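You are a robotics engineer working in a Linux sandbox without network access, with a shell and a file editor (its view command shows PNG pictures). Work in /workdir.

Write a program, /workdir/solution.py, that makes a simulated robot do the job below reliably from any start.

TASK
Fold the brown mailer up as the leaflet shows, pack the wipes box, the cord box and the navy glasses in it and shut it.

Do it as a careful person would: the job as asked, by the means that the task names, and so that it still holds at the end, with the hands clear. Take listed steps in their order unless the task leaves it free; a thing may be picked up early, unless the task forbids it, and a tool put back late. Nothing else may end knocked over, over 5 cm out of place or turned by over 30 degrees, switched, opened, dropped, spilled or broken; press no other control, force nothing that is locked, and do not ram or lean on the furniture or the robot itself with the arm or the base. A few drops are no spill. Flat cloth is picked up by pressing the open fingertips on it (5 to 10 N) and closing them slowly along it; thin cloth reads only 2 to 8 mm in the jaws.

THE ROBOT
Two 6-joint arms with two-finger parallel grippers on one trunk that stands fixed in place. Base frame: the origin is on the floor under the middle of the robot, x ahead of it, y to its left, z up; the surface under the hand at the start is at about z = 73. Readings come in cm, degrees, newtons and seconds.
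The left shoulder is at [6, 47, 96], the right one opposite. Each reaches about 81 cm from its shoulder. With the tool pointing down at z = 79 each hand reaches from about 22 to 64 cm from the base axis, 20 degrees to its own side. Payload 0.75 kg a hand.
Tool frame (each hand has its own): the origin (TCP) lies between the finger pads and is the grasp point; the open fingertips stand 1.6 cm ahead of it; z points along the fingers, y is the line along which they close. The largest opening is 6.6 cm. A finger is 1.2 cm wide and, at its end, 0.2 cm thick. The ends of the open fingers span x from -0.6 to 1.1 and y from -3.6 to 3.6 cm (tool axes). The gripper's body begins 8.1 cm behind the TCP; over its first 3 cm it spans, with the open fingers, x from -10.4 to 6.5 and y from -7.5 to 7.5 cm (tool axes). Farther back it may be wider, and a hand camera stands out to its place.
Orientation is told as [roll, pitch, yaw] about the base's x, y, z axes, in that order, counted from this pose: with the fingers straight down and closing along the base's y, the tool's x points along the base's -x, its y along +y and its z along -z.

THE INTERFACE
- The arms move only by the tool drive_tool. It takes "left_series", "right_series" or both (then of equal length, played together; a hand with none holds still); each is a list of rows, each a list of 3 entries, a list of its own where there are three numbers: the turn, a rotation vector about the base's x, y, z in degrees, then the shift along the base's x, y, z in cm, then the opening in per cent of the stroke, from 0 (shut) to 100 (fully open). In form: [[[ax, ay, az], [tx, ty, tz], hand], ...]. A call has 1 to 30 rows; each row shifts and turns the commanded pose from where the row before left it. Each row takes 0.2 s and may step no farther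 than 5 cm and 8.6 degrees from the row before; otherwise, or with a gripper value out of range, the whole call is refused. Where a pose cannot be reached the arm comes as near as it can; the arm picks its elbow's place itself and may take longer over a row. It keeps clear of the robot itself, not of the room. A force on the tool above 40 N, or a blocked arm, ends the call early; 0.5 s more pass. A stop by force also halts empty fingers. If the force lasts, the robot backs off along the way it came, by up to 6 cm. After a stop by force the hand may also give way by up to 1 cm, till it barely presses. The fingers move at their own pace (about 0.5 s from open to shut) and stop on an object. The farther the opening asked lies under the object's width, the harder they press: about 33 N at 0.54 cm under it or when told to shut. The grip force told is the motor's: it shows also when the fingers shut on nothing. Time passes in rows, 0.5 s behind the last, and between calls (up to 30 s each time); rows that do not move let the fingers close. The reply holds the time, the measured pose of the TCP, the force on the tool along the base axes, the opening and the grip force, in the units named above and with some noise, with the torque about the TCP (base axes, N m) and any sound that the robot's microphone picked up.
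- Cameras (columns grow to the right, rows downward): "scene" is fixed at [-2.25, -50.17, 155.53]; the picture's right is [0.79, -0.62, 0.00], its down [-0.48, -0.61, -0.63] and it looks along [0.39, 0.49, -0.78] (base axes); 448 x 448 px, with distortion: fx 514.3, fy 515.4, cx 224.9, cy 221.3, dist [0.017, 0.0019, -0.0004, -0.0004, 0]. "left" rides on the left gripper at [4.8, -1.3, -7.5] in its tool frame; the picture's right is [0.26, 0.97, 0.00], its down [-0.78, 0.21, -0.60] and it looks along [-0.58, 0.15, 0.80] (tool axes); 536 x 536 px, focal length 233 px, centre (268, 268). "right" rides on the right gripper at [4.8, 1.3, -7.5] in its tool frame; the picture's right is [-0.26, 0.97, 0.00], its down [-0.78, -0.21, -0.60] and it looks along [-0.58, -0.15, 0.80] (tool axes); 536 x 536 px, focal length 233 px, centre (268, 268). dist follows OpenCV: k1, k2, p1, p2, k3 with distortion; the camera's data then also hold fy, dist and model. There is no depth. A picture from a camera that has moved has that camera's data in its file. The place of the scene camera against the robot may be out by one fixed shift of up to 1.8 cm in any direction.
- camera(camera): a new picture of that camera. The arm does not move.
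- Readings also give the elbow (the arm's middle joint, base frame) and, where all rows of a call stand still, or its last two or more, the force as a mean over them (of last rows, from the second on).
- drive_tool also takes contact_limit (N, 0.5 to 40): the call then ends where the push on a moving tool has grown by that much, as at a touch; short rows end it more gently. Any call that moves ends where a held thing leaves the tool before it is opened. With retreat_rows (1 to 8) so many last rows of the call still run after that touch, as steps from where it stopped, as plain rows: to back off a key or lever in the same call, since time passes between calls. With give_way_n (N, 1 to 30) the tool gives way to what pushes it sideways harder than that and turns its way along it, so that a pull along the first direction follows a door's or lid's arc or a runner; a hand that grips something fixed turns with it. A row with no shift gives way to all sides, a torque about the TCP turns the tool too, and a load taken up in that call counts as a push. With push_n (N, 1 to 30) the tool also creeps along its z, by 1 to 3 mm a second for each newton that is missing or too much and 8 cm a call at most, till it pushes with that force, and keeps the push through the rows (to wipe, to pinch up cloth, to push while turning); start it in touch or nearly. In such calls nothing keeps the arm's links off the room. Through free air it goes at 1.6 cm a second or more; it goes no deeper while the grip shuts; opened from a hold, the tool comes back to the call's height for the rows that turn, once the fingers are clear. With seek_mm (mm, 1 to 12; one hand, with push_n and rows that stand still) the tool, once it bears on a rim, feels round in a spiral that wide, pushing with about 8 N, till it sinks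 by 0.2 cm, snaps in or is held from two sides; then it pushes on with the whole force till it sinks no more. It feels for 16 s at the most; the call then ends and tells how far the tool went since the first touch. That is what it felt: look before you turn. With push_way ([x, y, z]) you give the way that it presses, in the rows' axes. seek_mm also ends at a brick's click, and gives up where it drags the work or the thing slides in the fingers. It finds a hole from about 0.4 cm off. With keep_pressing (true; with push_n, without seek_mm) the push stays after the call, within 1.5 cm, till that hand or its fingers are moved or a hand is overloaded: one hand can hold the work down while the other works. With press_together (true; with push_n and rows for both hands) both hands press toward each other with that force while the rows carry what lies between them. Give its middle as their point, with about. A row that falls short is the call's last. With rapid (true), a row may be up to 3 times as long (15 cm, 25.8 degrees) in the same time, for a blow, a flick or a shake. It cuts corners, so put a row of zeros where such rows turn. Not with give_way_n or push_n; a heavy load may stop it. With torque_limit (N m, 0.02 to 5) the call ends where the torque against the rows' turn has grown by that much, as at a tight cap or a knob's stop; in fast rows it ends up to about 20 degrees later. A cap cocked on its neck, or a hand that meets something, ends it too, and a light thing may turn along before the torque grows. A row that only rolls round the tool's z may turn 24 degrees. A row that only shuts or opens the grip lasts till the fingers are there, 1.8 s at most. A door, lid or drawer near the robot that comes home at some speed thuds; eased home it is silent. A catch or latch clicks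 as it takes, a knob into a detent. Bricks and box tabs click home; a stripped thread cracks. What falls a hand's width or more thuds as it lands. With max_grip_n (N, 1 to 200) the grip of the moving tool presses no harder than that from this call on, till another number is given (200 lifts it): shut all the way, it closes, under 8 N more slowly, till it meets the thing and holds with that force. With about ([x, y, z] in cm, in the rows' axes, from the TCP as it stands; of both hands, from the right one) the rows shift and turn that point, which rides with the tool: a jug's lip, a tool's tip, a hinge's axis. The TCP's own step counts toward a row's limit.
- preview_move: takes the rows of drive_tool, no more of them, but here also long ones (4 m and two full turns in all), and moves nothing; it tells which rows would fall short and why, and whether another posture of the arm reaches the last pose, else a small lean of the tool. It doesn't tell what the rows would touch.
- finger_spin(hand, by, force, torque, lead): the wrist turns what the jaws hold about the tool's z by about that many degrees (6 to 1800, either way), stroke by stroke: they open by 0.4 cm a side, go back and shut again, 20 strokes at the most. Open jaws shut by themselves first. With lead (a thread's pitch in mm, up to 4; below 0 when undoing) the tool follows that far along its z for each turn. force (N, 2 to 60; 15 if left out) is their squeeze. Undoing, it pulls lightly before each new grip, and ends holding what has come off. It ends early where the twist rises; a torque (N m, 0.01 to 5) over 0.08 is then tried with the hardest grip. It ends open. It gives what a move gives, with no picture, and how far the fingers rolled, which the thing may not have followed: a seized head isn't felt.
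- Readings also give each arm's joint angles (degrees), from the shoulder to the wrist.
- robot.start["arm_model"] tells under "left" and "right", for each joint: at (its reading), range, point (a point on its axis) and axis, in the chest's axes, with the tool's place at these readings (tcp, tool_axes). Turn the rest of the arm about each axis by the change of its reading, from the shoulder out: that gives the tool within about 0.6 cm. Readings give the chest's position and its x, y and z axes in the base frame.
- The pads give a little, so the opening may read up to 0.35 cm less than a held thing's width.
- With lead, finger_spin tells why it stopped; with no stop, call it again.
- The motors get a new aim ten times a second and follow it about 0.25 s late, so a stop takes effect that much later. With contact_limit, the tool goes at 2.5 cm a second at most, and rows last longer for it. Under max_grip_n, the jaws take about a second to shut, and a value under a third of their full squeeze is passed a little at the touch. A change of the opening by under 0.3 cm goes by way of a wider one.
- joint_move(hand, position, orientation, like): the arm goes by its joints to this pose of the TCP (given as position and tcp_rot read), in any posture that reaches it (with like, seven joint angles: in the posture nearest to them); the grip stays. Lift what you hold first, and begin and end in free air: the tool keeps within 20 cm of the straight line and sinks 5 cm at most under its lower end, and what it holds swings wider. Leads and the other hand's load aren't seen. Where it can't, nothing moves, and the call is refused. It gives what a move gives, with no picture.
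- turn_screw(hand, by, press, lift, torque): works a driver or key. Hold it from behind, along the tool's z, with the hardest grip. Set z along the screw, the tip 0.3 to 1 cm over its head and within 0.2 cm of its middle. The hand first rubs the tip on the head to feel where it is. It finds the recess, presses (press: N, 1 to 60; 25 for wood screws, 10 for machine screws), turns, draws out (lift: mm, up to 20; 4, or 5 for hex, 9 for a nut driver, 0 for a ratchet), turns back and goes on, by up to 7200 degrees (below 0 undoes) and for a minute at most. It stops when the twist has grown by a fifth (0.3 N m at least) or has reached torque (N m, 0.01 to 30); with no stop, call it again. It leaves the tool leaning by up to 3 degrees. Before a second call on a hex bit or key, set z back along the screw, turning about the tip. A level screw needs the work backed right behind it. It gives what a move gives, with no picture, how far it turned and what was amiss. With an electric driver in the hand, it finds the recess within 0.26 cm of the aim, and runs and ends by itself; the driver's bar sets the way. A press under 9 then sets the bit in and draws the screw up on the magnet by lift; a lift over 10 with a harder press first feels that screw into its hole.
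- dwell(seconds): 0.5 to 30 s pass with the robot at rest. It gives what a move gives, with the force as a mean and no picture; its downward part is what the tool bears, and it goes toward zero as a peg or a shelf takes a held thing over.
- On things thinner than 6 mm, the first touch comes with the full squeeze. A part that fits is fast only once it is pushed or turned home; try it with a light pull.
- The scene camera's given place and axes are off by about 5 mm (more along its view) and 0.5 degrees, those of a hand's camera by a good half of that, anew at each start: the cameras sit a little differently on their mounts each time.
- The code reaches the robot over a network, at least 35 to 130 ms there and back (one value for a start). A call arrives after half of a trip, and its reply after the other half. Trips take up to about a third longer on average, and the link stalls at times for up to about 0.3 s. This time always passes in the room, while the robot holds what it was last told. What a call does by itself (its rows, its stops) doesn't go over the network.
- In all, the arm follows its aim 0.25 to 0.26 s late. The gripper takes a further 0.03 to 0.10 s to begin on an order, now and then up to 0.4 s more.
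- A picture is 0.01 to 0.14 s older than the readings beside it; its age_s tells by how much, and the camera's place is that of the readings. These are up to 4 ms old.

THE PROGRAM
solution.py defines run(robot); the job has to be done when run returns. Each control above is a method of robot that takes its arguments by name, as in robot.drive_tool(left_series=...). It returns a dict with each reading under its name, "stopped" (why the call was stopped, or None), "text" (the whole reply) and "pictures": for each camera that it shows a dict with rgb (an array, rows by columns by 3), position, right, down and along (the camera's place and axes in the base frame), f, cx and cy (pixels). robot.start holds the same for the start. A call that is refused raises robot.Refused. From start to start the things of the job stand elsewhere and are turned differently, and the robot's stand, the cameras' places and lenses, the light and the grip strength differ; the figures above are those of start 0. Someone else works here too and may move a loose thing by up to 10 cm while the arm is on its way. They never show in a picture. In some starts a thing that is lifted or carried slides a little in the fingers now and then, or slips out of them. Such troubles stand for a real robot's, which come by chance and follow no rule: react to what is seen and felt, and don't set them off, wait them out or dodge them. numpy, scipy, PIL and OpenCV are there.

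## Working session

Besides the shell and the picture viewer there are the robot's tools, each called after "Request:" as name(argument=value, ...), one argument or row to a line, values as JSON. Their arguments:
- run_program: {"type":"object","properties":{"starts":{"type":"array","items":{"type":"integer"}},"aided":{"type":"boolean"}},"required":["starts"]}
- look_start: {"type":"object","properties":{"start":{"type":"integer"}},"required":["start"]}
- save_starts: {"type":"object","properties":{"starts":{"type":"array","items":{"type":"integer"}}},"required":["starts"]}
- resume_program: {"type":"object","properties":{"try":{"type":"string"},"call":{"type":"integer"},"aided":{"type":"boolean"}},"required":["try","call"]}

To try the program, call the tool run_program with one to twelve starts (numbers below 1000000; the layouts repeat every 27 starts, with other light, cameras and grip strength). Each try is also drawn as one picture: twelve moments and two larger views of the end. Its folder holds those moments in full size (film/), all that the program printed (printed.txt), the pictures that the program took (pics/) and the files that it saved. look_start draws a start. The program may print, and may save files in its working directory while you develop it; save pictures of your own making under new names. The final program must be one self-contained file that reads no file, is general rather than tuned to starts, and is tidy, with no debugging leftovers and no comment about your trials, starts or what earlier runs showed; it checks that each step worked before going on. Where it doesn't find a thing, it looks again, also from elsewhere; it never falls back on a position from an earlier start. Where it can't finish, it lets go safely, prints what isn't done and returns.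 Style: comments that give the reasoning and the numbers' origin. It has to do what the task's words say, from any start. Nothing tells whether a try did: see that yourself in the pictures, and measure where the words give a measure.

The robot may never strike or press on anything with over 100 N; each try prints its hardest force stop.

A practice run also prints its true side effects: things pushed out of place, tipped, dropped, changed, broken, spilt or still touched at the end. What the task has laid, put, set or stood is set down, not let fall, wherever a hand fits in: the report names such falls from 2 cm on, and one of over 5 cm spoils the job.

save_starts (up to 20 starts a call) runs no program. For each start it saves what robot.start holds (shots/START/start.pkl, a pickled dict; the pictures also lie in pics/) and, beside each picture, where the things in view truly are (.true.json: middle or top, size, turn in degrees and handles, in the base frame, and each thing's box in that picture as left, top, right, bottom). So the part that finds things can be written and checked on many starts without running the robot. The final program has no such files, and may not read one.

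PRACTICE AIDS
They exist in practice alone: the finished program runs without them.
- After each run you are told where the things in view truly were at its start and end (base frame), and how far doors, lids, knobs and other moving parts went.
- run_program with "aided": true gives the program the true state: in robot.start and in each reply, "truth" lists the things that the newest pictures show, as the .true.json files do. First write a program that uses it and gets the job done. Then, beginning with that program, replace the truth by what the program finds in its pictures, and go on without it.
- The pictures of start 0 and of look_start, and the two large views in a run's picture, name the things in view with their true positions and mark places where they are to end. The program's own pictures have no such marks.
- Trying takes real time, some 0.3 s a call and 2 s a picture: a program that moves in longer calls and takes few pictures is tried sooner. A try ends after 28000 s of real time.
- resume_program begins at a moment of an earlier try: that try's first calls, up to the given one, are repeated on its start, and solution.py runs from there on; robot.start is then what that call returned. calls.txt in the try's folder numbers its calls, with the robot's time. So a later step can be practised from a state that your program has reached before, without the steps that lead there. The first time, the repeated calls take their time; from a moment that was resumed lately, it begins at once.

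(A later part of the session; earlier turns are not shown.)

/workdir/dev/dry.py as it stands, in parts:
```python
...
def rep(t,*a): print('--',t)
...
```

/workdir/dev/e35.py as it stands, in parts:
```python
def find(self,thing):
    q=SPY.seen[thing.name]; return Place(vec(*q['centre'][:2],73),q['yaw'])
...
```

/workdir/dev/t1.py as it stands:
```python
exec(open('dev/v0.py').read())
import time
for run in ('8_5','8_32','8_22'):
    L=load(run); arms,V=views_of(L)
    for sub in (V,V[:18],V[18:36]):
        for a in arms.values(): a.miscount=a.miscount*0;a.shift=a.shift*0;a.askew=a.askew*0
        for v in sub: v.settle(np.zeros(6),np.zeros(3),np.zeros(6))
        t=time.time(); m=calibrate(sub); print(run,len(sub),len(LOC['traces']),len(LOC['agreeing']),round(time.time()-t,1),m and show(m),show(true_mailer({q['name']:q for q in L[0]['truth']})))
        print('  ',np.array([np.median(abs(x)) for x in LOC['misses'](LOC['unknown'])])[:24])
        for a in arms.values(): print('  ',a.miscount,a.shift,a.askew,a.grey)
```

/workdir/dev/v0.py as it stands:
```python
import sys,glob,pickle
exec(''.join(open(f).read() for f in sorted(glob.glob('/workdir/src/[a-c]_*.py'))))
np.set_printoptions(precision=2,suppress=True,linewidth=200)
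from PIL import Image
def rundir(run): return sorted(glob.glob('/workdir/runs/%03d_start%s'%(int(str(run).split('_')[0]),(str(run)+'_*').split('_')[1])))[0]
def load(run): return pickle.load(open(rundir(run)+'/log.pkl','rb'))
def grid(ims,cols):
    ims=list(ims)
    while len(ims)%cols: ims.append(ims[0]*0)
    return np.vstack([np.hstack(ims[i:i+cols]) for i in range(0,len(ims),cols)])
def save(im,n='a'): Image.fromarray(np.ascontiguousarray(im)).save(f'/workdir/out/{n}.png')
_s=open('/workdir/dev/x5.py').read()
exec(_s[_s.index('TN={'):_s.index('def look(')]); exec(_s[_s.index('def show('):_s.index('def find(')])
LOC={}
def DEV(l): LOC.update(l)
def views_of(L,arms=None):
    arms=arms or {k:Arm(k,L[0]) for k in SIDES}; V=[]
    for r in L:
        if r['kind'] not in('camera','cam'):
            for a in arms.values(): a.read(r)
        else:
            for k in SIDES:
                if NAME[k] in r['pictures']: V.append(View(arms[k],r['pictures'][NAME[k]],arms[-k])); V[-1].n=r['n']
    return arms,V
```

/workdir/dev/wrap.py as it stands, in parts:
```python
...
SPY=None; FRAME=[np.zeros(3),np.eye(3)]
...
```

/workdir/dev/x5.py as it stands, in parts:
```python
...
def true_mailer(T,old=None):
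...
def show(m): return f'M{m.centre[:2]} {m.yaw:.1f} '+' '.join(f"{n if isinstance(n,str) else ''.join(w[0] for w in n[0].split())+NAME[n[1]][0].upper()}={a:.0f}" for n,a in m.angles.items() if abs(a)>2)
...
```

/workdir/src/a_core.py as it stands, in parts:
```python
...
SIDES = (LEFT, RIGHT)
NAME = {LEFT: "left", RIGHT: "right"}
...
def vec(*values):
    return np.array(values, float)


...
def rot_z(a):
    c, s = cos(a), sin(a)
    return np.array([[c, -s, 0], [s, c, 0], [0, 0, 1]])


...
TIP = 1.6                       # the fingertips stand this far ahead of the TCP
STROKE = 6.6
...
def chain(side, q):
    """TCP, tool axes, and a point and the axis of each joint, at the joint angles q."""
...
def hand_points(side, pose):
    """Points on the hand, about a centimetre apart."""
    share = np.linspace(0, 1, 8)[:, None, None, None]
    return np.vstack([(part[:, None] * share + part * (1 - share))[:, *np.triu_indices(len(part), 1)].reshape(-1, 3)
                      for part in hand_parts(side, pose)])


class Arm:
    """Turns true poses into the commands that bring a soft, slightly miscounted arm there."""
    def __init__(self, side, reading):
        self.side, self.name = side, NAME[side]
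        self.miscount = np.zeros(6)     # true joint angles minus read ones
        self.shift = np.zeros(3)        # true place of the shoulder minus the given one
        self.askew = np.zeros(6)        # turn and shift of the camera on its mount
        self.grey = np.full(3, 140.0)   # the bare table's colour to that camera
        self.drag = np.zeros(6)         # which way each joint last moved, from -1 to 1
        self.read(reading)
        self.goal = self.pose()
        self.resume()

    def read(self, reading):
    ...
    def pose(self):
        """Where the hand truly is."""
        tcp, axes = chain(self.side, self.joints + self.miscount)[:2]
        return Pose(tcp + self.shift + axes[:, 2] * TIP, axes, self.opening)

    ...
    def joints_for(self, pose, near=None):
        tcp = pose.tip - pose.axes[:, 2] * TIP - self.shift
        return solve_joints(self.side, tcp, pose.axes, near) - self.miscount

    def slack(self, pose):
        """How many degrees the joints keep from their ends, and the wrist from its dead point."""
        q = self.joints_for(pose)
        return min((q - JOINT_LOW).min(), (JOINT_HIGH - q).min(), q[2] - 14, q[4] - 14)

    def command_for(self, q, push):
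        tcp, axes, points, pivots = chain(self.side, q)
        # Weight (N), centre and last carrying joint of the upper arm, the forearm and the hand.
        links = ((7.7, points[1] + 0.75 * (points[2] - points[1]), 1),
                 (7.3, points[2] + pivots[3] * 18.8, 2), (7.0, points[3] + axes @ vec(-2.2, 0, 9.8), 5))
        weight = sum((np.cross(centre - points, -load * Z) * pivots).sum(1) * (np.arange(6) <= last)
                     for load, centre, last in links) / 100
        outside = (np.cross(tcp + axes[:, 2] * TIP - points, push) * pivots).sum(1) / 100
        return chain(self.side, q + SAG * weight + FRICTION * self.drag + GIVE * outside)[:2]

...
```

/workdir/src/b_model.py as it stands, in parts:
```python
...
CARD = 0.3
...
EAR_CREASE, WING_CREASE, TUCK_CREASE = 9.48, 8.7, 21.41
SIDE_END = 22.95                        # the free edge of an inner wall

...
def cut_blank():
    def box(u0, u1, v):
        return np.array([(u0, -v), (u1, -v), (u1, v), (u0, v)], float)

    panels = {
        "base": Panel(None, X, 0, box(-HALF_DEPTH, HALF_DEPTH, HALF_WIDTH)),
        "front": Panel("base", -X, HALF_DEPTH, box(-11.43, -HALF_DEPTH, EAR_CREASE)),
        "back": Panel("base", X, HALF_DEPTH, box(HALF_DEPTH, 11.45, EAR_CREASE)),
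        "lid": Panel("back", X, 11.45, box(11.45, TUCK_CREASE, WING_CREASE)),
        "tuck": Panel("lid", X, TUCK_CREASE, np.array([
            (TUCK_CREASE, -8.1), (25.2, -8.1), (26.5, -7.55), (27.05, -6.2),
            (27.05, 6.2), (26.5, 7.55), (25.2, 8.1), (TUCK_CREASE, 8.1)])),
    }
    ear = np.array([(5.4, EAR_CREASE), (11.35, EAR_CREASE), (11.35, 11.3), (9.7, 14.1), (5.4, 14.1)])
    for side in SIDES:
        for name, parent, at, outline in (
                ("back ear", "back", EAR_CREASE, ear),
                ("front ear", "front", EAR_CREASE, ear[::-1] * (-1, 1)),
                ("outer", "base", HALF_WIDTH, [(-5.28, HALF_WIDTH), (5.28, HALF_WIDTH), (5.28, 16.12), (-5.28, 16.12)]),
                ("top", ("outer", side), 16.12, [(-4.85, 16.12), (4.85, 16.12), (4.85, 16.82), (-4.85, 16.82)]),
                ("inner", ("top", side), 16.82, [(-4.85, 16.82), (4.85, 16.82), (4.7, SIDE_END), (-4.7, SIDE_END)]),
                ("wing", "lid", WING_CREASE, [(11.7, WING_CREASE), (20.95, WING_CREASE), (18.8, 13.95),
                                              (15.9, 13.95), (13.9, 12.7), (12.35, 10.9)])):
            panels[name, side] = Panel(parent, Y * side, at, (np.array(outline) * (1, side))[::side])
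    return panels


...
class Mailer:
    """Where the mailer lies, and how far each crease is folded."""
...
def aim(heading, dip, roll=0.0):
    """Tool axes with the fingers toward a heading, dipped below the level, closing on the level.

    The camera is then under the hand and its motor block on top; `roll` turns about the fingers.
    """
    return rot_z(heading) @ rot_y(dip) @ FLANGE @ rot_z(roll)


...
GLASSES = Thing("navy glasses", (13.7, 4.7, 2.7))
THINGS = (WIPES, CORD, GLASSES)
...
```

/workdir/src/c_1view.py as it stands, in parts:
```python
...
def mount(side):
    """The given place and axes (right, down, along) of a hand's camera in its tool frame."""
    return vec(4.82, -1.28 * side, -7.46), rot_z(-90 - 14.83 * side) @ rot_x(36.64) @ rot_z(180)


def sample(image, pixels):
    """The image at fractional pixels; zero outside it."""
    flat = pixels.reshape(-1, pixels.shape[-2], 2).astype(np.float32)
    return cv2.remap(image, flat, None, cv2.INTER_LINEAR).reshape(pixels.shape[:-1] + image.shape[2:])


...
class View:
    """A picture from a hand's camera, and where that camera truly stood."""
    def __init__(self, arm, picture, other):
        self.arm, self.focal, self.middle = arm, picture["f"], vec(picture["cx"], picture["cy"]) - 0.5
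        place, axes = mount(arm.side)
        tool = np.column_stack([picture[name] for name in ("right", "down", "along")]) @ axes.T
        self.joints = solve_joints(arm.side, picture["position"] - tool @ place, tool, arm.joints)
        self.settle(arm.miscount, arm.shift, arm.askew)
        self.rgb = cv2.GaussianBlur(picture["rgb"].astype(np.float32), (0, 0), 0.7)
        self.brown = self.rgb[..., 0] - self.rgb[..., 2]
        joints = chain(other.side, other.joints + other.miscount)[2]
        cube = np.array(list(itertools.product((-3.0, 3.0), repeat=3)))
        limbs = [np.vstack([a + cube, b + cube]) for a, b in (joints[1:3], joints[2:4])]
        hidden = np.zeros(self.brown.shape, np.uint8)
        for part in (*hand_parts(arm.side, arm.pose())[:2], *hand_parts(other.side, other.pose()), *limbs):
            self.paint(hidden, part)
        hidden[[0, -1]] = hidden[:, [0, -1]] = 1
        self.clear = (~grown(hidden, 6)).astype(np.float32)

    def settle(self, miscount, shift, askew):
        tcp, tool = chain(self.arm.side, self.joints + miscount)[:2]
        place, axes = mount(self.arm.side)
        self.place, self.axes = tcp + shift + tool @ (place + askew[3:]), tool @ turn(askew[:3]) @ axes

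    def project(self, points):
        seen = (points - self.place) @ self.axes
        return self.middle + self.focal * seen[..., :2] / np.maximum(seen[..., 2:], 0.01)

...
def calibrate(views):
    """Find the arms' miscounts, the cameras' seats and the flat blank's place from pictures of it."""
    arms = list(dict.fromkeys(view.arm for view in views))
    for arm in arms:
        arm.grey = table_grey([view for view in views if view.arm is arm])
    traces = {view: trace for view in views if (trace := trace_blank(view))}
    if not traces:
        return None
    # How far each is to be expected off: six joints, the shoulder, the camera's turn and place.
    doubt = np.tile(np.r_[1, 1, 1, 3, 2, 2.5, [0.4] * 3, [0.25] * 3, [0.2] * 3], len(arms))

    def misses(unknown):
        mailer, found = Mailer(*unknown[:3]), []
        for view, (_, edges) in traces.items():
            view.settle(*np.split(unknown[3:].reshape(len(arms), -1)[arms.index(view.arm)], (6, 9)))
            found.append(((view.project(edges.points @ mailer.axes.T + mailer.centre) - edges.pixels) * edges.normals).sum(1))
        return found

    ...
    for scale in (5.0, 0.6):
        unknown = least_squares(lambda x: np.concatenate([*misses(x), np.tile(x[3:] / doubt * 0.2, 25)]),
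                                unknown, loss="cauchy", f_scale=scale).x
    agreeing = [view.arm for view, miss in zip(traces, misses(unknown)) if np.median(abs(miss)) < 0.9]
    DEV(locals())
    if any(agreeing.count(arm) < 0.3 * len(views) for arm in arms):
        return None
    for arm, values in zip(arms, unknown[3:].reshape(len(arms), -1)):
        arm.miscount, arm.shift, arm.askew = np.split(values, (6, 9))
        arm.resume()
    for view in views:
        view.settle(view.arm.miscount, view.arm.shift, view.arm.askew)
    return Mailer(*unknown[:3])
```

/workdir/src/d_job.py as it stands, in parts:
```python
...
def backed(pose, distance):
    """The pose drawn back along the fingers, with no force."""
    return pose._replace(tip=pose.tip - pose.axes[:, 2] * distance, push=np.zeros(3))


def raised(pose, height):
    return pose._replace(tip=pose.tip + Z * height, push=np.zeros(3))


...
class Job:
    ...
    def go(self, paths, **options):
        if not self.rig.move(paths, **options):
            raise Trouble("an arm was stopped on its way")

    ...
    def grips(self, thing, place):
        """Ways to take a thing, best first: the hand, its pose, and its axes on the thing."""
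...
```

View /workdir/out/a.png

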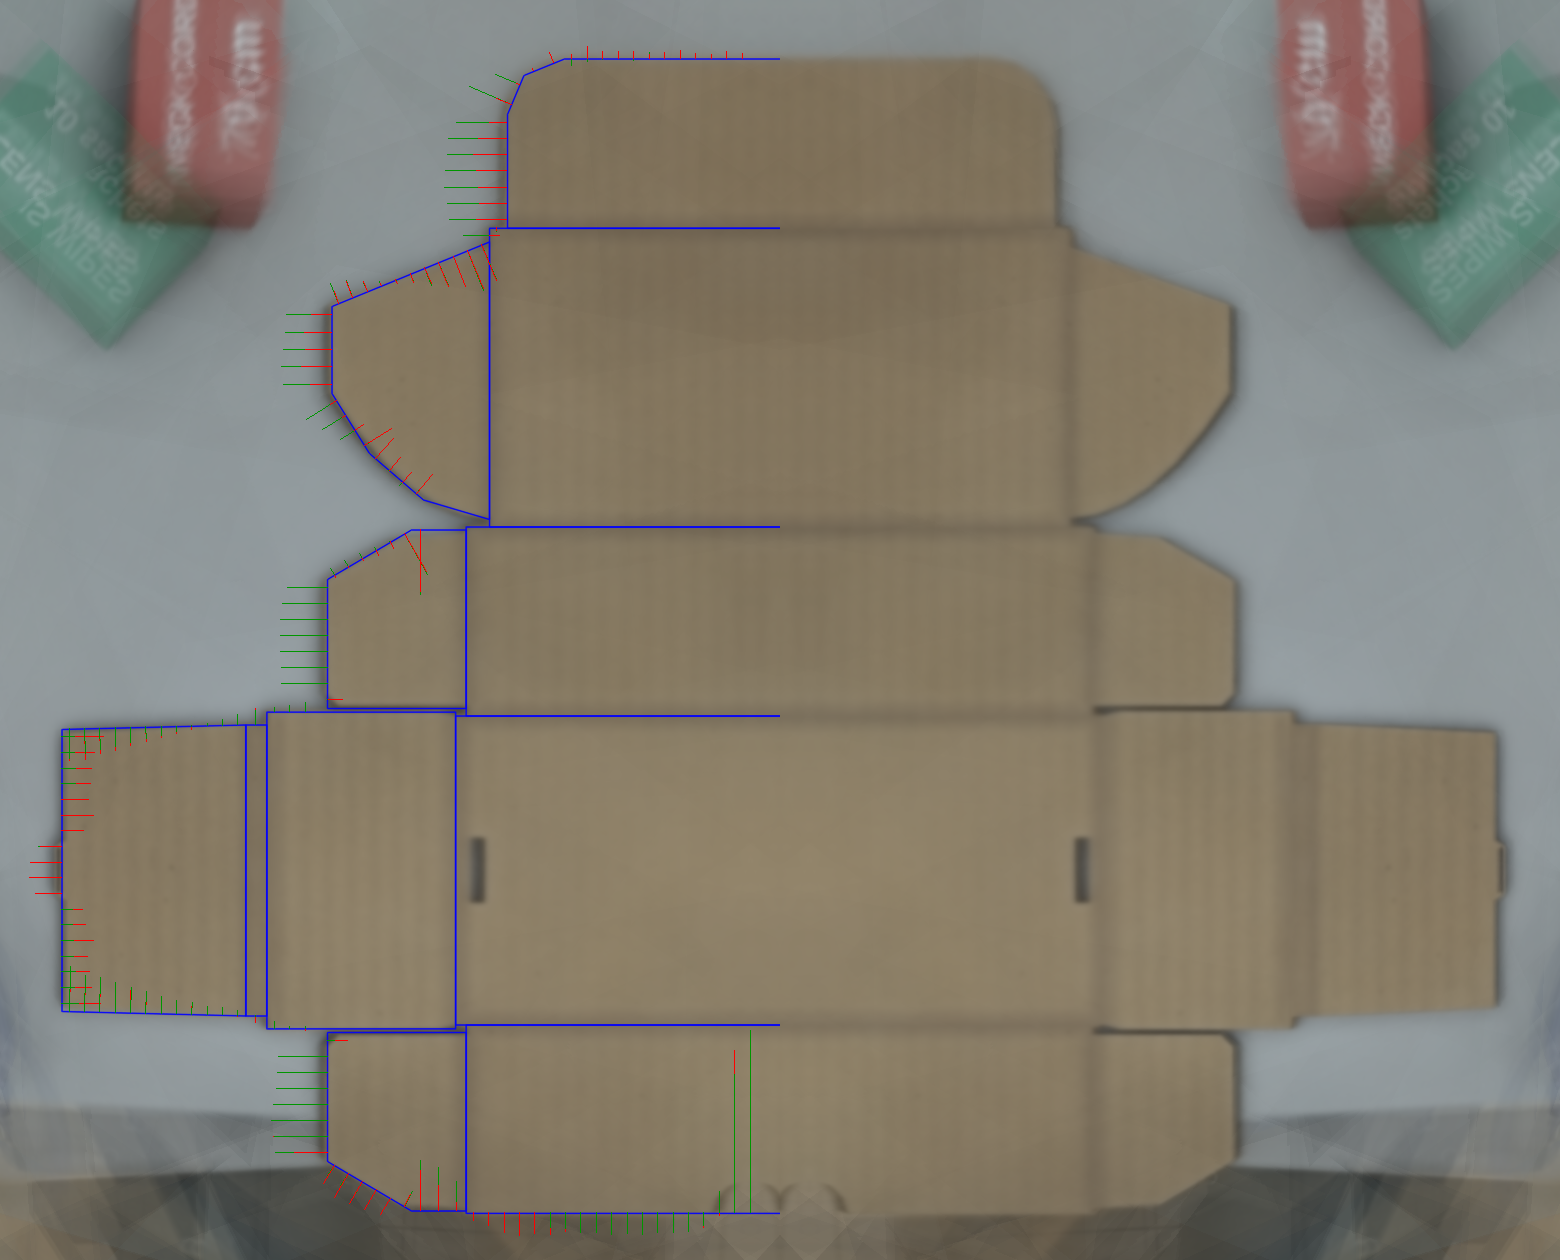

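```bash
cd /workdir && python3 - <<'E'
s=open('src/b_model.py').read()
s=s.replace("""(TUCK_CREASE, -8.1), (25.2, -8.1), (26.5, -7.55), (27.05, -6.2),
            (27.05, 6.2), (26.5, 7.55), (25.2, 8.1), (TUCK_CREASE, 8.1)""","""(TUCK_CREASE, -8.25), (25.3, -8.25), (26.55, -7.7), (27.08, -6.3),
            (27.08, 6.3), (26.55, 7.7), (25.3, 8.25), (TUCK_CREASE, 8.25)""")
s=s.replace("box(-11.43,","box(-11.47,")
s=s.replace("[(5.4, EAR_CREASE), (11.35, EAR_CREASE), (11.35, 11.3), (9.7, 14.1), (5.4, 14.1)]","[(5.45, EAR_CREASE), (11.25, EAR_CREASE), (11.12, 11.7), (9.68, 14.19), (5.45, 14.19)]")
s=s.replace("(4.7, SIDE_END), (-4.7, SIDE_END)","(4.58, SIDE_END), (-4.58, SIDE_END)")
s=s.replace("""(20.95, WING_CREASE), (18.8, 13.95),
                                              (15.9, 13.95), (13.9, 12.7), (12.35, 10.9)""","""(20.8, WING_CREASE), (18.83, 14.07),
                                              (15.95, 14.07), (13.9, 12.67), (12.35, 10.85)""")
open('src/b_model.py','w').write(s)
E
python3 dev/t1.py | grep -A3 " 44 "; python3 dev/t2.py >/dev/null; python3 -c "
from PIL import Image
im=Image.open('/workdir/out/a.png').crop((0,0,780,1260)).rotate(90,expand=True).resize((900,557)); im.save('/workdir/out/a.png')"
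```

```text
8_5 44 43 43 6.5 M[33.98  1.4 ] 3.1  M[33.78  1.35] 2.9 
   [0.3  0.17 0.15 0.51 0.62 0.29 0.23 0.18 0.18 0.18 0.35 0.46 0.24 0.29 0.4  0.28 0.23 0.36 0.3  0.25 0.16 0.33 0.3  0.17]
   [-0.58  0.07  0.04  2.01 -0.55 -1.47] [-0.   -0.04  0.03] [-0.23 -0.01  0.    0.07 -0.17 -0.14] [138.59 152.06 153.81]
   [ 0.54  0.23 -0.41 -1.49 -0.09  0.79] [ 0.    0.04 -0.06] [ 0.04  0.22 -0.01  0.05  0.19  0.01] [141.49 144.75 147.69]
--
8_32 44 42 41 6.6 M[34.    1.41] 3.0  M[33.79  1.34] 2.9 
   [  0.23   0.22   0.22   0.48   0.48   0.19   0.23   0.19   0.16   0.24   0.36   0.35   0.21   0.23   0.23 210.19   0.14   0.26   0.26   0.24   0.18   0.26   0.28   0.25]
   [-0.63  0.    0.04  2.01 -0.56 -1.3 ] [-0.01 -0.11 -0.02] [-0.24  0.1  -0.01  0.25 -0.04 -0.24] [172.2  181.61 186.77]
   [ 0.51  0.28 -0.41 -1.47 -0.11  0.82] [ 0.01  0.11 -0.03] [-0.26  0.32 -0.02 -0.14  0.25  0.2 ] [124.89 130.89 129.77]
--
8_22 44 41 40 6.7 M[32.45  2.6 ] 1.9  M[32.2  3. ] 2.2 
   [ 0.53  0.22  0.46  0.37  0.65  0.32  0.36  0.18 89.5   0.31  0.29  0.23  0.33  0.21  0.22  0.24  0.27  0.15  0.58  0.24  0.27  0.2   0.23  0.22]
   [ 0.06  0.05 -0.57 -2.6  -1.17 -2.58] [ 0.01  0.05 -0.03] [ 0.27 -0.14 -0.03  0.37  0.01 -0.11] [158.53 169.35 172.27]
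   [ 0.06  0.15 -0.09 -1.61  0.67  3.75] [-0.01 -0.05  0.  ] [-0.27 -0.11  0.03  0.27  0.07 -0.2 ] [143.29 148.75 153.04]
```

View /workdir/out/a.png

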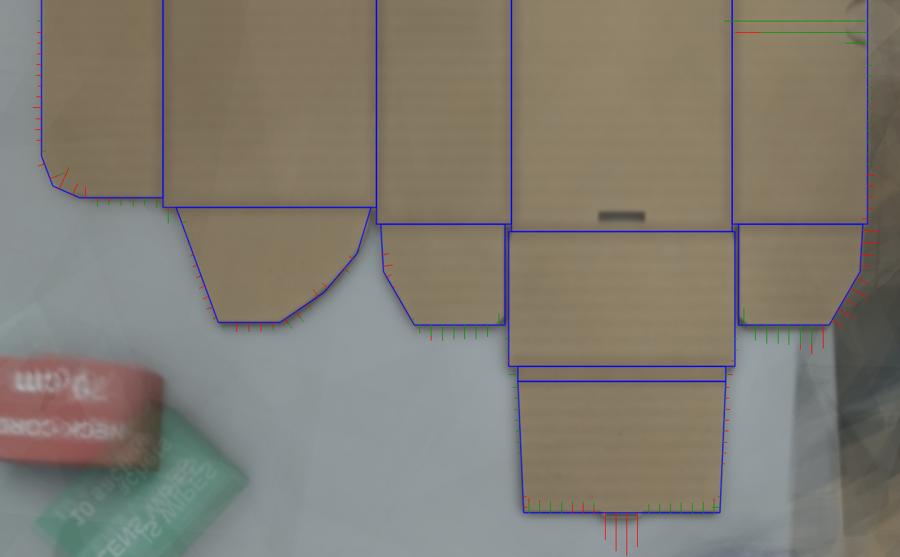

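```bash
cd /workdir && python3 - <<'E'
import re
s=open('src/b_model.py').read()
s=s.replace("14.19","14.25").replace("SIDE_END = 22.95 ","SIDE_END = 22.9  ")
open('src/b_model.py','w').write(s)
s=open('src/a_core.py').read()
s=s.replace("        self.shift = np.zeros(3)        # true place of the shoulder minus the given one\n","").replace("tcp + self.shift + axes","tcp + axes").replace(" * TIP - self.shift"," * TIP")
open('src/a_core.py','w').write(s)
s=open('src/c_1view.py').read()
s=s.replace("arm.miscount, arm.shift, arm.askew = np.split(values, (6, 9))","arm.miscount, arm.askew = np.split(values, 2)").replace("arm.miscount, arm.shift,","arm.miscount,").replace("miscount, shift, askew","miscount, askew").replace("tcp + shift + tool","tcp + tool").replace("view.arm.shift, ","").replace("[arms.index(view.arm)], (6, 9))","[arms.index(view.arm)], 2)").replace("[0.4] * 3, ","").replace("six joints, the shoulder,","six joints,")
open('src/c_1view.py','w').write(s)
s=open('dev/t1.py').read().replace("a.shift=a.shift*0;","").replace("np.zeros(6),np.zeros(3),","np.zeros(6),").replace("a.shift,","")
open('dev/t1.py','w').write(s)
E
python3 dev/t1.py | grep -v '^   \[.*  .*  .*  .*  .*  .*  .*  .*  .*  .*  .*  .*  .*  .*' | cut -c1-150
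cat > dev/t3.py <<'E'
exec(open('dev/v0.py').read())
L=load('8_5'); arms,V=views_of(L); m=calibrate(V); mt=true_mailer({q['name']:q for q in L[0]['truth']})
OLD={1:(vec(-.38,.65,-.62,2.07,-.43,-1.45),vec(-.55,-.12,.1)),-1:(vec(.68,.66,-.37,-1.47,-.2,1.12),vec(.06,.12,.33))}
W={1:[],-1:[]}
for k in SIDES:
  D=[]
  for run in (19,40,41,44,48,51,53,58,63,65):
    for r in load(run):
        if r['kind']=='drive_tool':
            a=arms[k]; a.read(r); t,ax=chain(k,a.joints+OLD[k][0])[:2]; old=(t+OLD[k][1]+ax[:,2]*TIP-mt.centre)@mt.axes
            if old[2]<12 and (not W[k] or abs(W[k][-1]-a.joints).max()>8): D.append((a.pose().tip-m.centre)@m.axes-old); W[k].append(a.joints)
  print(k,len(D),np.mean(D,0),np.std(D,0))
pickle.dump(W,open('dev/work.pkl','wb'))
E
python3 dev/t3.py; grep -h touch runs/0{19,45,46,49,50,51,52,53}_*/printed.txt | cut -c1-90
```

```text
8_5 44 43 43 5.8 M[33.97  1.4 ] 3.1  M[33.78  1.35] 2.9 
   [0.3  0.19 0.23 0.44 0.47 0.29 0.23 0.19 0.23 0.23 0.42 0.38 0.16 0.27 0.46 0.32 0.33 0.35 0.4  0.22 0.23 0.33 0.31 0.24]
   [-0.61  0.03  0.06  1.98 -0.56 -1.5 ] [-0.22  0.02  0.    0.06 -0.16 -0.16] [138.59 152.06 153.81]
   [ 0.58  0.32 -0.5  -1.49 -0.06  0.81] [ 0.05  0.22 -0.01  0.05  0.19  0.03] [141.49 144.75 147.69]
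8_5 18 18 18 2.5 M[34.    1.38] 3.0  M[33.78  1.35] 2.9 
   [0.28 0.2  0.25 0.54 0.54 0.29 0.2  0.15 0.19 0.22 0.33 0.27 0.27 0.27 0.36 0.26 0.2  0.33]
   [-0.57 -0.05  0.08  1.98 -0.55 -1.39] [-0.17  0.07 -0.    0.04 -0.11 -0.11] [138.25 152.09 153.69]
   [ 0.52  0.3  -0.5  -1.46 -0.06  0.81] [ 0.02  0.22 -0.01  0.06  0.19  0.06] [140.73 143.99 146.96]
8_5 18 17 17 2.2 M[34.04  1.46] 3.1  M[33.78  1.35] 2.9 
   [0.32 0.2  0.24 0.31 0.27 0.26 0.2  0.2  0.21 0.32 0.21 0.27 0.23 0.15 0.28 0.15 0.23]
   [-0.54  0.07  0.04  2.   -0.57 -1.5 ] [-0.26 -0.04  0.    0.1  -0.16 -0.16] [137.82 150.88 152.61]
   [ 0.61  0.49 -0.75 -1.53  0.04  0.83] [ 0.1   0.22 -0.01  0.05  0.18 -0.  ] [139.9  142.98 145.9 ]
8_32 44 42 41 6.2 M[33.95  1.41] 3.0  M[33.79  1.34] 2.9 
   [-0.73  0.    0.05  1.95 -0.6  -1.36] [-0.24  0.15 -0.01  0.22 -0.04 -0.23] [172.2  181.61 186.77]
   [ 0.62  0.37 -0.55 -1.45 -0.07  0.9 ] [-0.26  0.37 -0.03 -0.18  0.27  0.21] [124.89 130.89 129.77]
8_32 18 18 17 2.5 M[33.95  1.38] 3.0  M[33.79  1.34] 2.9 
   [-0.77 -0.07  0.06  1.99 -0.58 -1.34] [-0.24  0.16 -0.02  0.22 -0.02 -0.17] [170.54 180.04 185.29]
   [ 0.58  0.34 -0.5  -1.42 -0.08  0.91] [-0.25  0.35 -0.03 -0.17  0.28  0.24] [124.   129.93 129.  ]
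8_32 18 16 16 2.5 M[34.04  1.47] 3.1  M[33.79  1.34] 2.9 
   [0.27 0.13 0.2  0.18 0.16 0.32 0.14 0.19 0.19 0.28 0.24 0.2  0.14 0.25 0.23 0.25]
   [-0.64  0.05  0.01  1.97 -0.59 -1.35] [-0.27  0.12 -0.01  0.24 -0.06 -0.23] [171.15 180.38 185.59]
   [ 0.64  0.55 -0.83 -1.5   0.05  0.88] [-0.2   0.37 -0.02 -0.17  0.25  0.2 ] [122.22 127.93 126.66]
8_22 44 41 40 5.9 M[32.47  2.61] 1.9  M[32.2  3. ] 2.2 
   [ 0.12  0.03 -0.51 -2.58 -1.19 -2.55] [ 0.28 -0.18 -0.03  0.4   0.01 -0.09] [158.53 169.35 172.27]
   [ 0.02  0.13 -0.07 -1.62  0.68  3.72] [-0.28 -0.12  0.03  0.27  0.07 -0.21] [143.29 148.75 153.04]
8_22 18 16 15 2.9 M[32.3   2.67] 2.0  M[32.2  3. ] 2.2 
   [ 0.1  -0.16 -0.14 -2.65 -1.35 -2.63] [ 0.36 -0.08 -0.03  0.37 -0.04 -0.14] [155.52 166.42 168.96]
   [ 0.18  0.1   0.03 -1.61  0.65  3.69] [-0.25 -0.11  0.03  0.25  0.08 -0.22] [143.15 148.73 153.16]
8_22 18 17 17 2.6 M[32.47  2.64] 1.9  M[32.2  3. ] 2.2 
   [0.31 0.18 0.68 0.17 0.2  0.22 0.18 0.15 0.2  0.24 0.3  0.28 0.24 0.26 0.27 0.3  0.22]
   [ 0.12  0.05 -0.53 -2.57 -1.16 -2.58] [ 0.25 -0.29 -0.04  0.47  0.01 -0.08] [159.46 170.08 173.1 ]
   [ 0.07  0.18 -0.17 -1.67  0.75  3.8 ] [-0.23 -0.14  0.03  0.28  0.08 -0.18] [142.5  147.81 152.04]
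1 67 [0.07 0.07 0.1 ] [0.03 0.1  0.04]
-1 60 [-0.12 -0.13  0.03] [0.03 0.05 0.05]
6 touch: l p[18.27 8.58 0.61] e[ 0.08 0.06 -0.09] F[-4. 3. 10.] g6.55 | M[33.8, 1.3, 73.2]
138 touch: l p[-1.73 20.23 0.6 ] e[ 0.03 -0.08 -0.03] F[-0. 2. 13.] g6.58 | M[36.9, 1.0, 7
231 touch: r p[ -1.73 -20.28 0.8 ] e[0.03 0.03 0.17] F[-4. -3. 14.] g6.4 | M[36.0, 1.4, 73
touch [ 0.8 -0.5 -0.4] edge [-22.95   0.08] tip [-23.34   0.18] F [-2. -3.  7.] 6.45
touch [0.6 1.1 1.2] edge [-22.95   0.4 ] tip [-23.54   0.2 ] F [-3. -4. 15.] 6.38
touch [0.  1.1 1.2] edge [-22.95   0.26] tip [-23.37   0.14] F [-4. -2.  9.] 6.42
touch [0.8 1.  1. ] edge [-22.95   0.41] tip [-23.45   0.21] F [-2. -4. 16.] 6.38
230 touch: r p[ -1.73 -20.18 0.79] e[0.02 0.03 0.16] F[-5. -3. 13.] g6.45 | M[36.0, 1.3, 7
```

```bash
cd /workdir && cat >> dev/v0.py <<'E'
def fake_arm(k,pose):
    a=Arm.__new__(Arm); a.side=k; a.name=NAME[k]; a.miscount=np.zeros(6); a.askew=np.zeros(6); a.opening=pose.gap; a.joints=a.joints_for(pose); a.goal=pose; return a
def fake_view(k,pose,other):
    a=fake_arm(k,pose); p,A=mount(k); t,R=chain(k,a.joints)[:2]; A=R@A
    return View(a,dict(f=233.1,cx=268,cy=268,right=A[:,0],down=A[:,1],along=A[:,2],position=t+R@p,rgb=np.zeros((536,536,3),np.uint8)),fake_arm(-k,other))
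E
cat > dev/t4.py <<'E'
exec(open('dev/v0.py').read())
rng=np.random.default_rng(0); W=pickle.load(open('dev/work.pkl','rb')); W=W[1]+[q*vec(-1,1,1,-1,1,-1) for q in W[-1]]
LAY=pickle.load(open('dev/layouts.pkl','rb')); MS=[true_mailer(LAY[s]) for s in (0,3,4,6,9,17,20,25)]; MS+=[Mailer(m.centre[0],-m.centre[1],-m.yaw) for m in MS]
O=Mailer(0,0,0); flat=RIM_POINT[RIM_BARE]+CARD*Z; nrm=RIM_NORMAL[RIM_BARE]; C=[]
while len(C)<500:
    c=(int(rng.integers(26,50)),int(rng.integers(5,28)),int(rng.integers(8,22)),int(rng.choice([0,-30,-60,-90,-120])),int(rng.choice([30,45,60,75,90])),int(rng.choice([0,-45,-90,-135,180,135,90,45])))
    P=[O.pose(k,c[:3],aim(*c[3:]),STROKE) for k in SIDES]; a=fake_arm(1,P[0]); H=hand_points(1,P[0])
    if a.slack(P[0])<12 or H[:,1].min()<3.5 or H[:,2].min()<80 or H[:,0].max()>56 or np.maximum(H[:,0]-17.6,H[:,2]-83.3).min()<4: continue
    v=fake_view(1,*P); fr=[]
    for m in MS:
        w=flat@m.axes.T+m.centre; fr.append(((sample(v.clear,v.project(w))>0)&(w[:,0]>20)).mean())
    if np.percentile(fr,10)<0.4: continue
    m=Mailer(31,0,0); w=flat+m.centre; ok=(sample(v.clear,v.project(w))>0)&(w[:,0]>20); p0=v.project(w[ok]); t=v.project(w[ok]+.1*np.cross(nrm[ok],Z))-p0; n=t[:,::-1]*(1,-1)/np.linalg.norm(t,axis=1)[:,None]
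    J=[]
    for e in np.eye(15)*1e-3:
        v.settle(e[:6],e[6:12]); J.append(((v.project(flat[ok]@rot_z(e[14]).T+m.centre+vec(e[12],e[13],0))-p0)*n).sum(1)/1e-3)
    J=np.array(J).T/np.maximum(1,np.linalg.norm(t,axis=1)/0.9)[:,None]; C.append((c,a.joints,J.T@J/(0.35**2*10),np.mean(fr)))
G=[]
for q in W:
    f=lambda e:(lambda t,R:(t+R[:,2]*TIP-vec(31+e[12],e[13],0))@rot_z(e[14]))(*chain(1,q+e[:6])[:2])
    G.append(np.array([(f(e)-f(e*0))/1e-3 for e in np.eye(15)*1e-3]).T)
G=np.vstack(G); H0=np.diag(1/np.r_[1,1,1,3,2,2.5,[.25]*3,[.2]*3,99,99,99]**2); GG=G.T@G/len(W)
cost=lambda S:np.sqrt(np.trace(np.linalg.solve(H0+sum(C[i][2] for i in S),GG)))
S=list(range(9))
for it in range(3):
    for j in range(9): S[j]=min((i for i in range(len(C)) if i not in S[:j]+S[j+1:]),key=lambda i:cost(S[:j]+S[j+1:]+[i]))
print(cost(S),cost(range(9)))
q0=vec(-54,28,65,0,87,-54)
best=min(itertools.permutations(S),key=lambda o:sum(abs(a-b).max() for a,b in zip([q0]+[C[i][1] for i in o],[C[i][1] for i in o]+[vec(-35,20,110,-40,40,-90)])))
for i in best: print(C[i][0],C[i][1].round(),C[i][3].round(2))
E
python3 dev/t4.py
```

```text
0.01783114630596997 0.034166512244555955
(28, 20, 8, -90, 90, -45) [-51.  15. 120.  -0.  46.  -6.] 0.47
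(41, 12, 18, -60, 60, 0) [-41.  13. 105. -17.  34.  31.] 0.46
(27, 17, 13, -90, 90, 0) [-55.  11. 113.  -0.  56.  35.] 0.54
(40, 24, 13, -120, 30, 0) [ -9.  35.  98. -54.  83. 137.] 0.68
(37, 27, 13, -120, 30, 0) [ -5.  30. 107. -53.  83. 142.] 0.69
(35, 10, 19, -30, 60, 180) [-58.   9. 109.  23.  37. 137.] 0.64
(34, 24, 10, -90, 45, -135) [-15.  14. 134. -72.  46.  -1.] 0.48
(41, 13, 14, -120, 30, 180) [-22.  39.  87. -61.  79. -55.] 0.56
(33, 27, 17, -60, 45, 135) [ -19.  -12.  148.  -76.   28. -120.] 0.72
```

```bash
cd /workdir && cat > dev/e40.py <<'E'
SURVEY = ((34, 12, 20, 0, 80, 0), (28, 17, 12, -90, 90, -45), (41, 13, 18, -60, 60, 0), (37, 13, 18, -30, 65, 170),
          (40, 24, 13, -120, 30, 0), (34, 24, 11, -90, 45, -135), (41, 13, 14, -120, 30, 180), (35, 25, 16, -65, 45, 140))
def DEV(l): print('cal',len(l['traces']),len(l['agreeing']),np.array([np.median(abs(x)) for x in l['misses'](l['unknown'])]))
def main(robot):
    job=Job(robot); robot.rig=job.rig; robot.job=job; O=Mailer(0,0,0); V=[]
    shot=lambda k:View(job.arms[k],robot.camera(camera=NAME[k])['pictures'][NAME[k]],job.arms[-k])
    for c in SURVEY:
        job.go({k:O.pose(k,c[:3],aim(*c[3:]),STROKE) for k in SIDES},pace=4,free=True,rest=1); V+=[shot(k) for k in SIDES]
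    import time; t=time.time(); job.mailer=m=calibrate(V); print(time.time()-t,m and show(m),show(true_mailer(SPY.seen)))
    for a in job.arms.values(): print(a.miscount,a.askew,a.grey)
    rep('cal')
    for c in ((36,27,17,0,80,0),):
        job.go({k:O.pose(k,c[:3],aim(*c[3:]),STROKE) for k in SIDES},pace=4,free=True); V+=[shot(k) for k in SIDES]
    for th in THINGS:
        g=job.grips(th,job.find(th))
        if not g: print('no grip',th.name); continue
        for k,p,_ in g[:2 if th is GLASSES else 1]:
            job.go({k:[raised(backed(p,8),3),backed(p,8)]},pace=4,free=True); shot(k)
E
python3 dev/dry.py "
exec(open('dev/e40.py').read().split('def DEV')[0]); start(Mailer(31,0,0)); O=Mailer(0,0,0)
P=[{k:O.pose(k,c[:3],aim(*c[3:]),STROKE) for k in SIDES} for c in SURVEY+((36,27,17,0,80,0),)]
for a,b in zip(P,P[1:]):
    for t in (.33,.66,1): job.go({k:job.arms[k].between(a[k],b[k],t) for k in SIDES})
" | sed -E 's/\[r q[^]]*\][^]]*\]//' ; ./mk e40
```

```text
[ 1. 13.6 17.4]: [l q[-55 14 99 6 63 -42]]  hands 11.3 rail/rail
[-1. 15.3 14.7]: [l q[-54 14 105 3 59 -26]]  hands 14.6 rail/rail
[-3. 17. 12.]: [l q[-54 13 112 0 55 -9]]  hands 15.8 block/block
[ 1.3 15.7 14. ]: [l q[-48 12 110 -6 49 7]]  hands 15.9 block/block
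[ 5.6 14.4 16. ]: [l q[-43 12 108 -12 42 20]]  hands 16.5 block/block
[10. 13. 18.]: [l q[-40 12 106 -18 34 33]]  hands 16.9 block/block
[ 8.7 13. 18. ]: [l q[-43 12 106 -7 37 68]]  hands 13.0 block/block
[ 7.4 13. 18. ]: [l q[-47 11 106 3 39 104]]  hands 15.9 rail/rail
[ 6. 13. 18.]: [l q[-52 10 108 14 40 139]]  hands 14.3 rail/rail
[ 7. 16.6 16.3]: [l q[-40 18 95 -7 63 134]]  hands 20.1 rail/rail
[ 8. 20.3 14.7]: [l q[-25 27 91 -30 77 131]]  hands 32.5 rail/rail
[ 9. 24. 13.]: [l q[ -9 35 98 -54 83 137]]  hands 44.1 tip/tip
[ 7. 24. 12.3]: [l q[ -9 27 112 -59 71 92]]  hands 46.5 tip/tip
[ 5. 24. 11.7]: [l q[-11 20 123 -65 59 47]]  hands 43.5 tip/tip
[ 3. 24. 11.]: [l q[-15 12 134 -70 46 -4]]  hands 44.0 tip/tip
[ 5.3 20.4 12. ]: [l q[-17 20 121 -68 56 -17]]  hands 37.1 tip/tip
[ 7.6 16.7 13. ]: [l q[-19 29 106 -65 67 -34]]  hands 29.9 tip/tip
[10. 13. 14.]: [l q[-22 39 87 -61 79 -55]]  hands 22.1 tip/tip
[ 8. 17. 14.7]: [l q[-19 24 110 -68 63 -67]]  hands 32.7 tip/tip
[ 6. 20.9 15.3]: [l q[-18 10 128 -75 48 -83]]  hands 38.7 tip/tip
[ 4. 25. 16.]: [l q[ -20 -4 142 -78 31 -109]]  hands 44.7 tip/tip
[ 4.3 25.7 16.3]: [l q[-18 0 130 -47 44 -84]]  hands 49.4 tip/tip
[ 4.7 26.3 16.7]: [l q[-25 1 120 -21 51 -60]]  hands 44.9 rail/rail
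[ 5. 27. 17.]: [l q[-37 2 117 8 53 -41]]  hands 39.0 rail/rail
```

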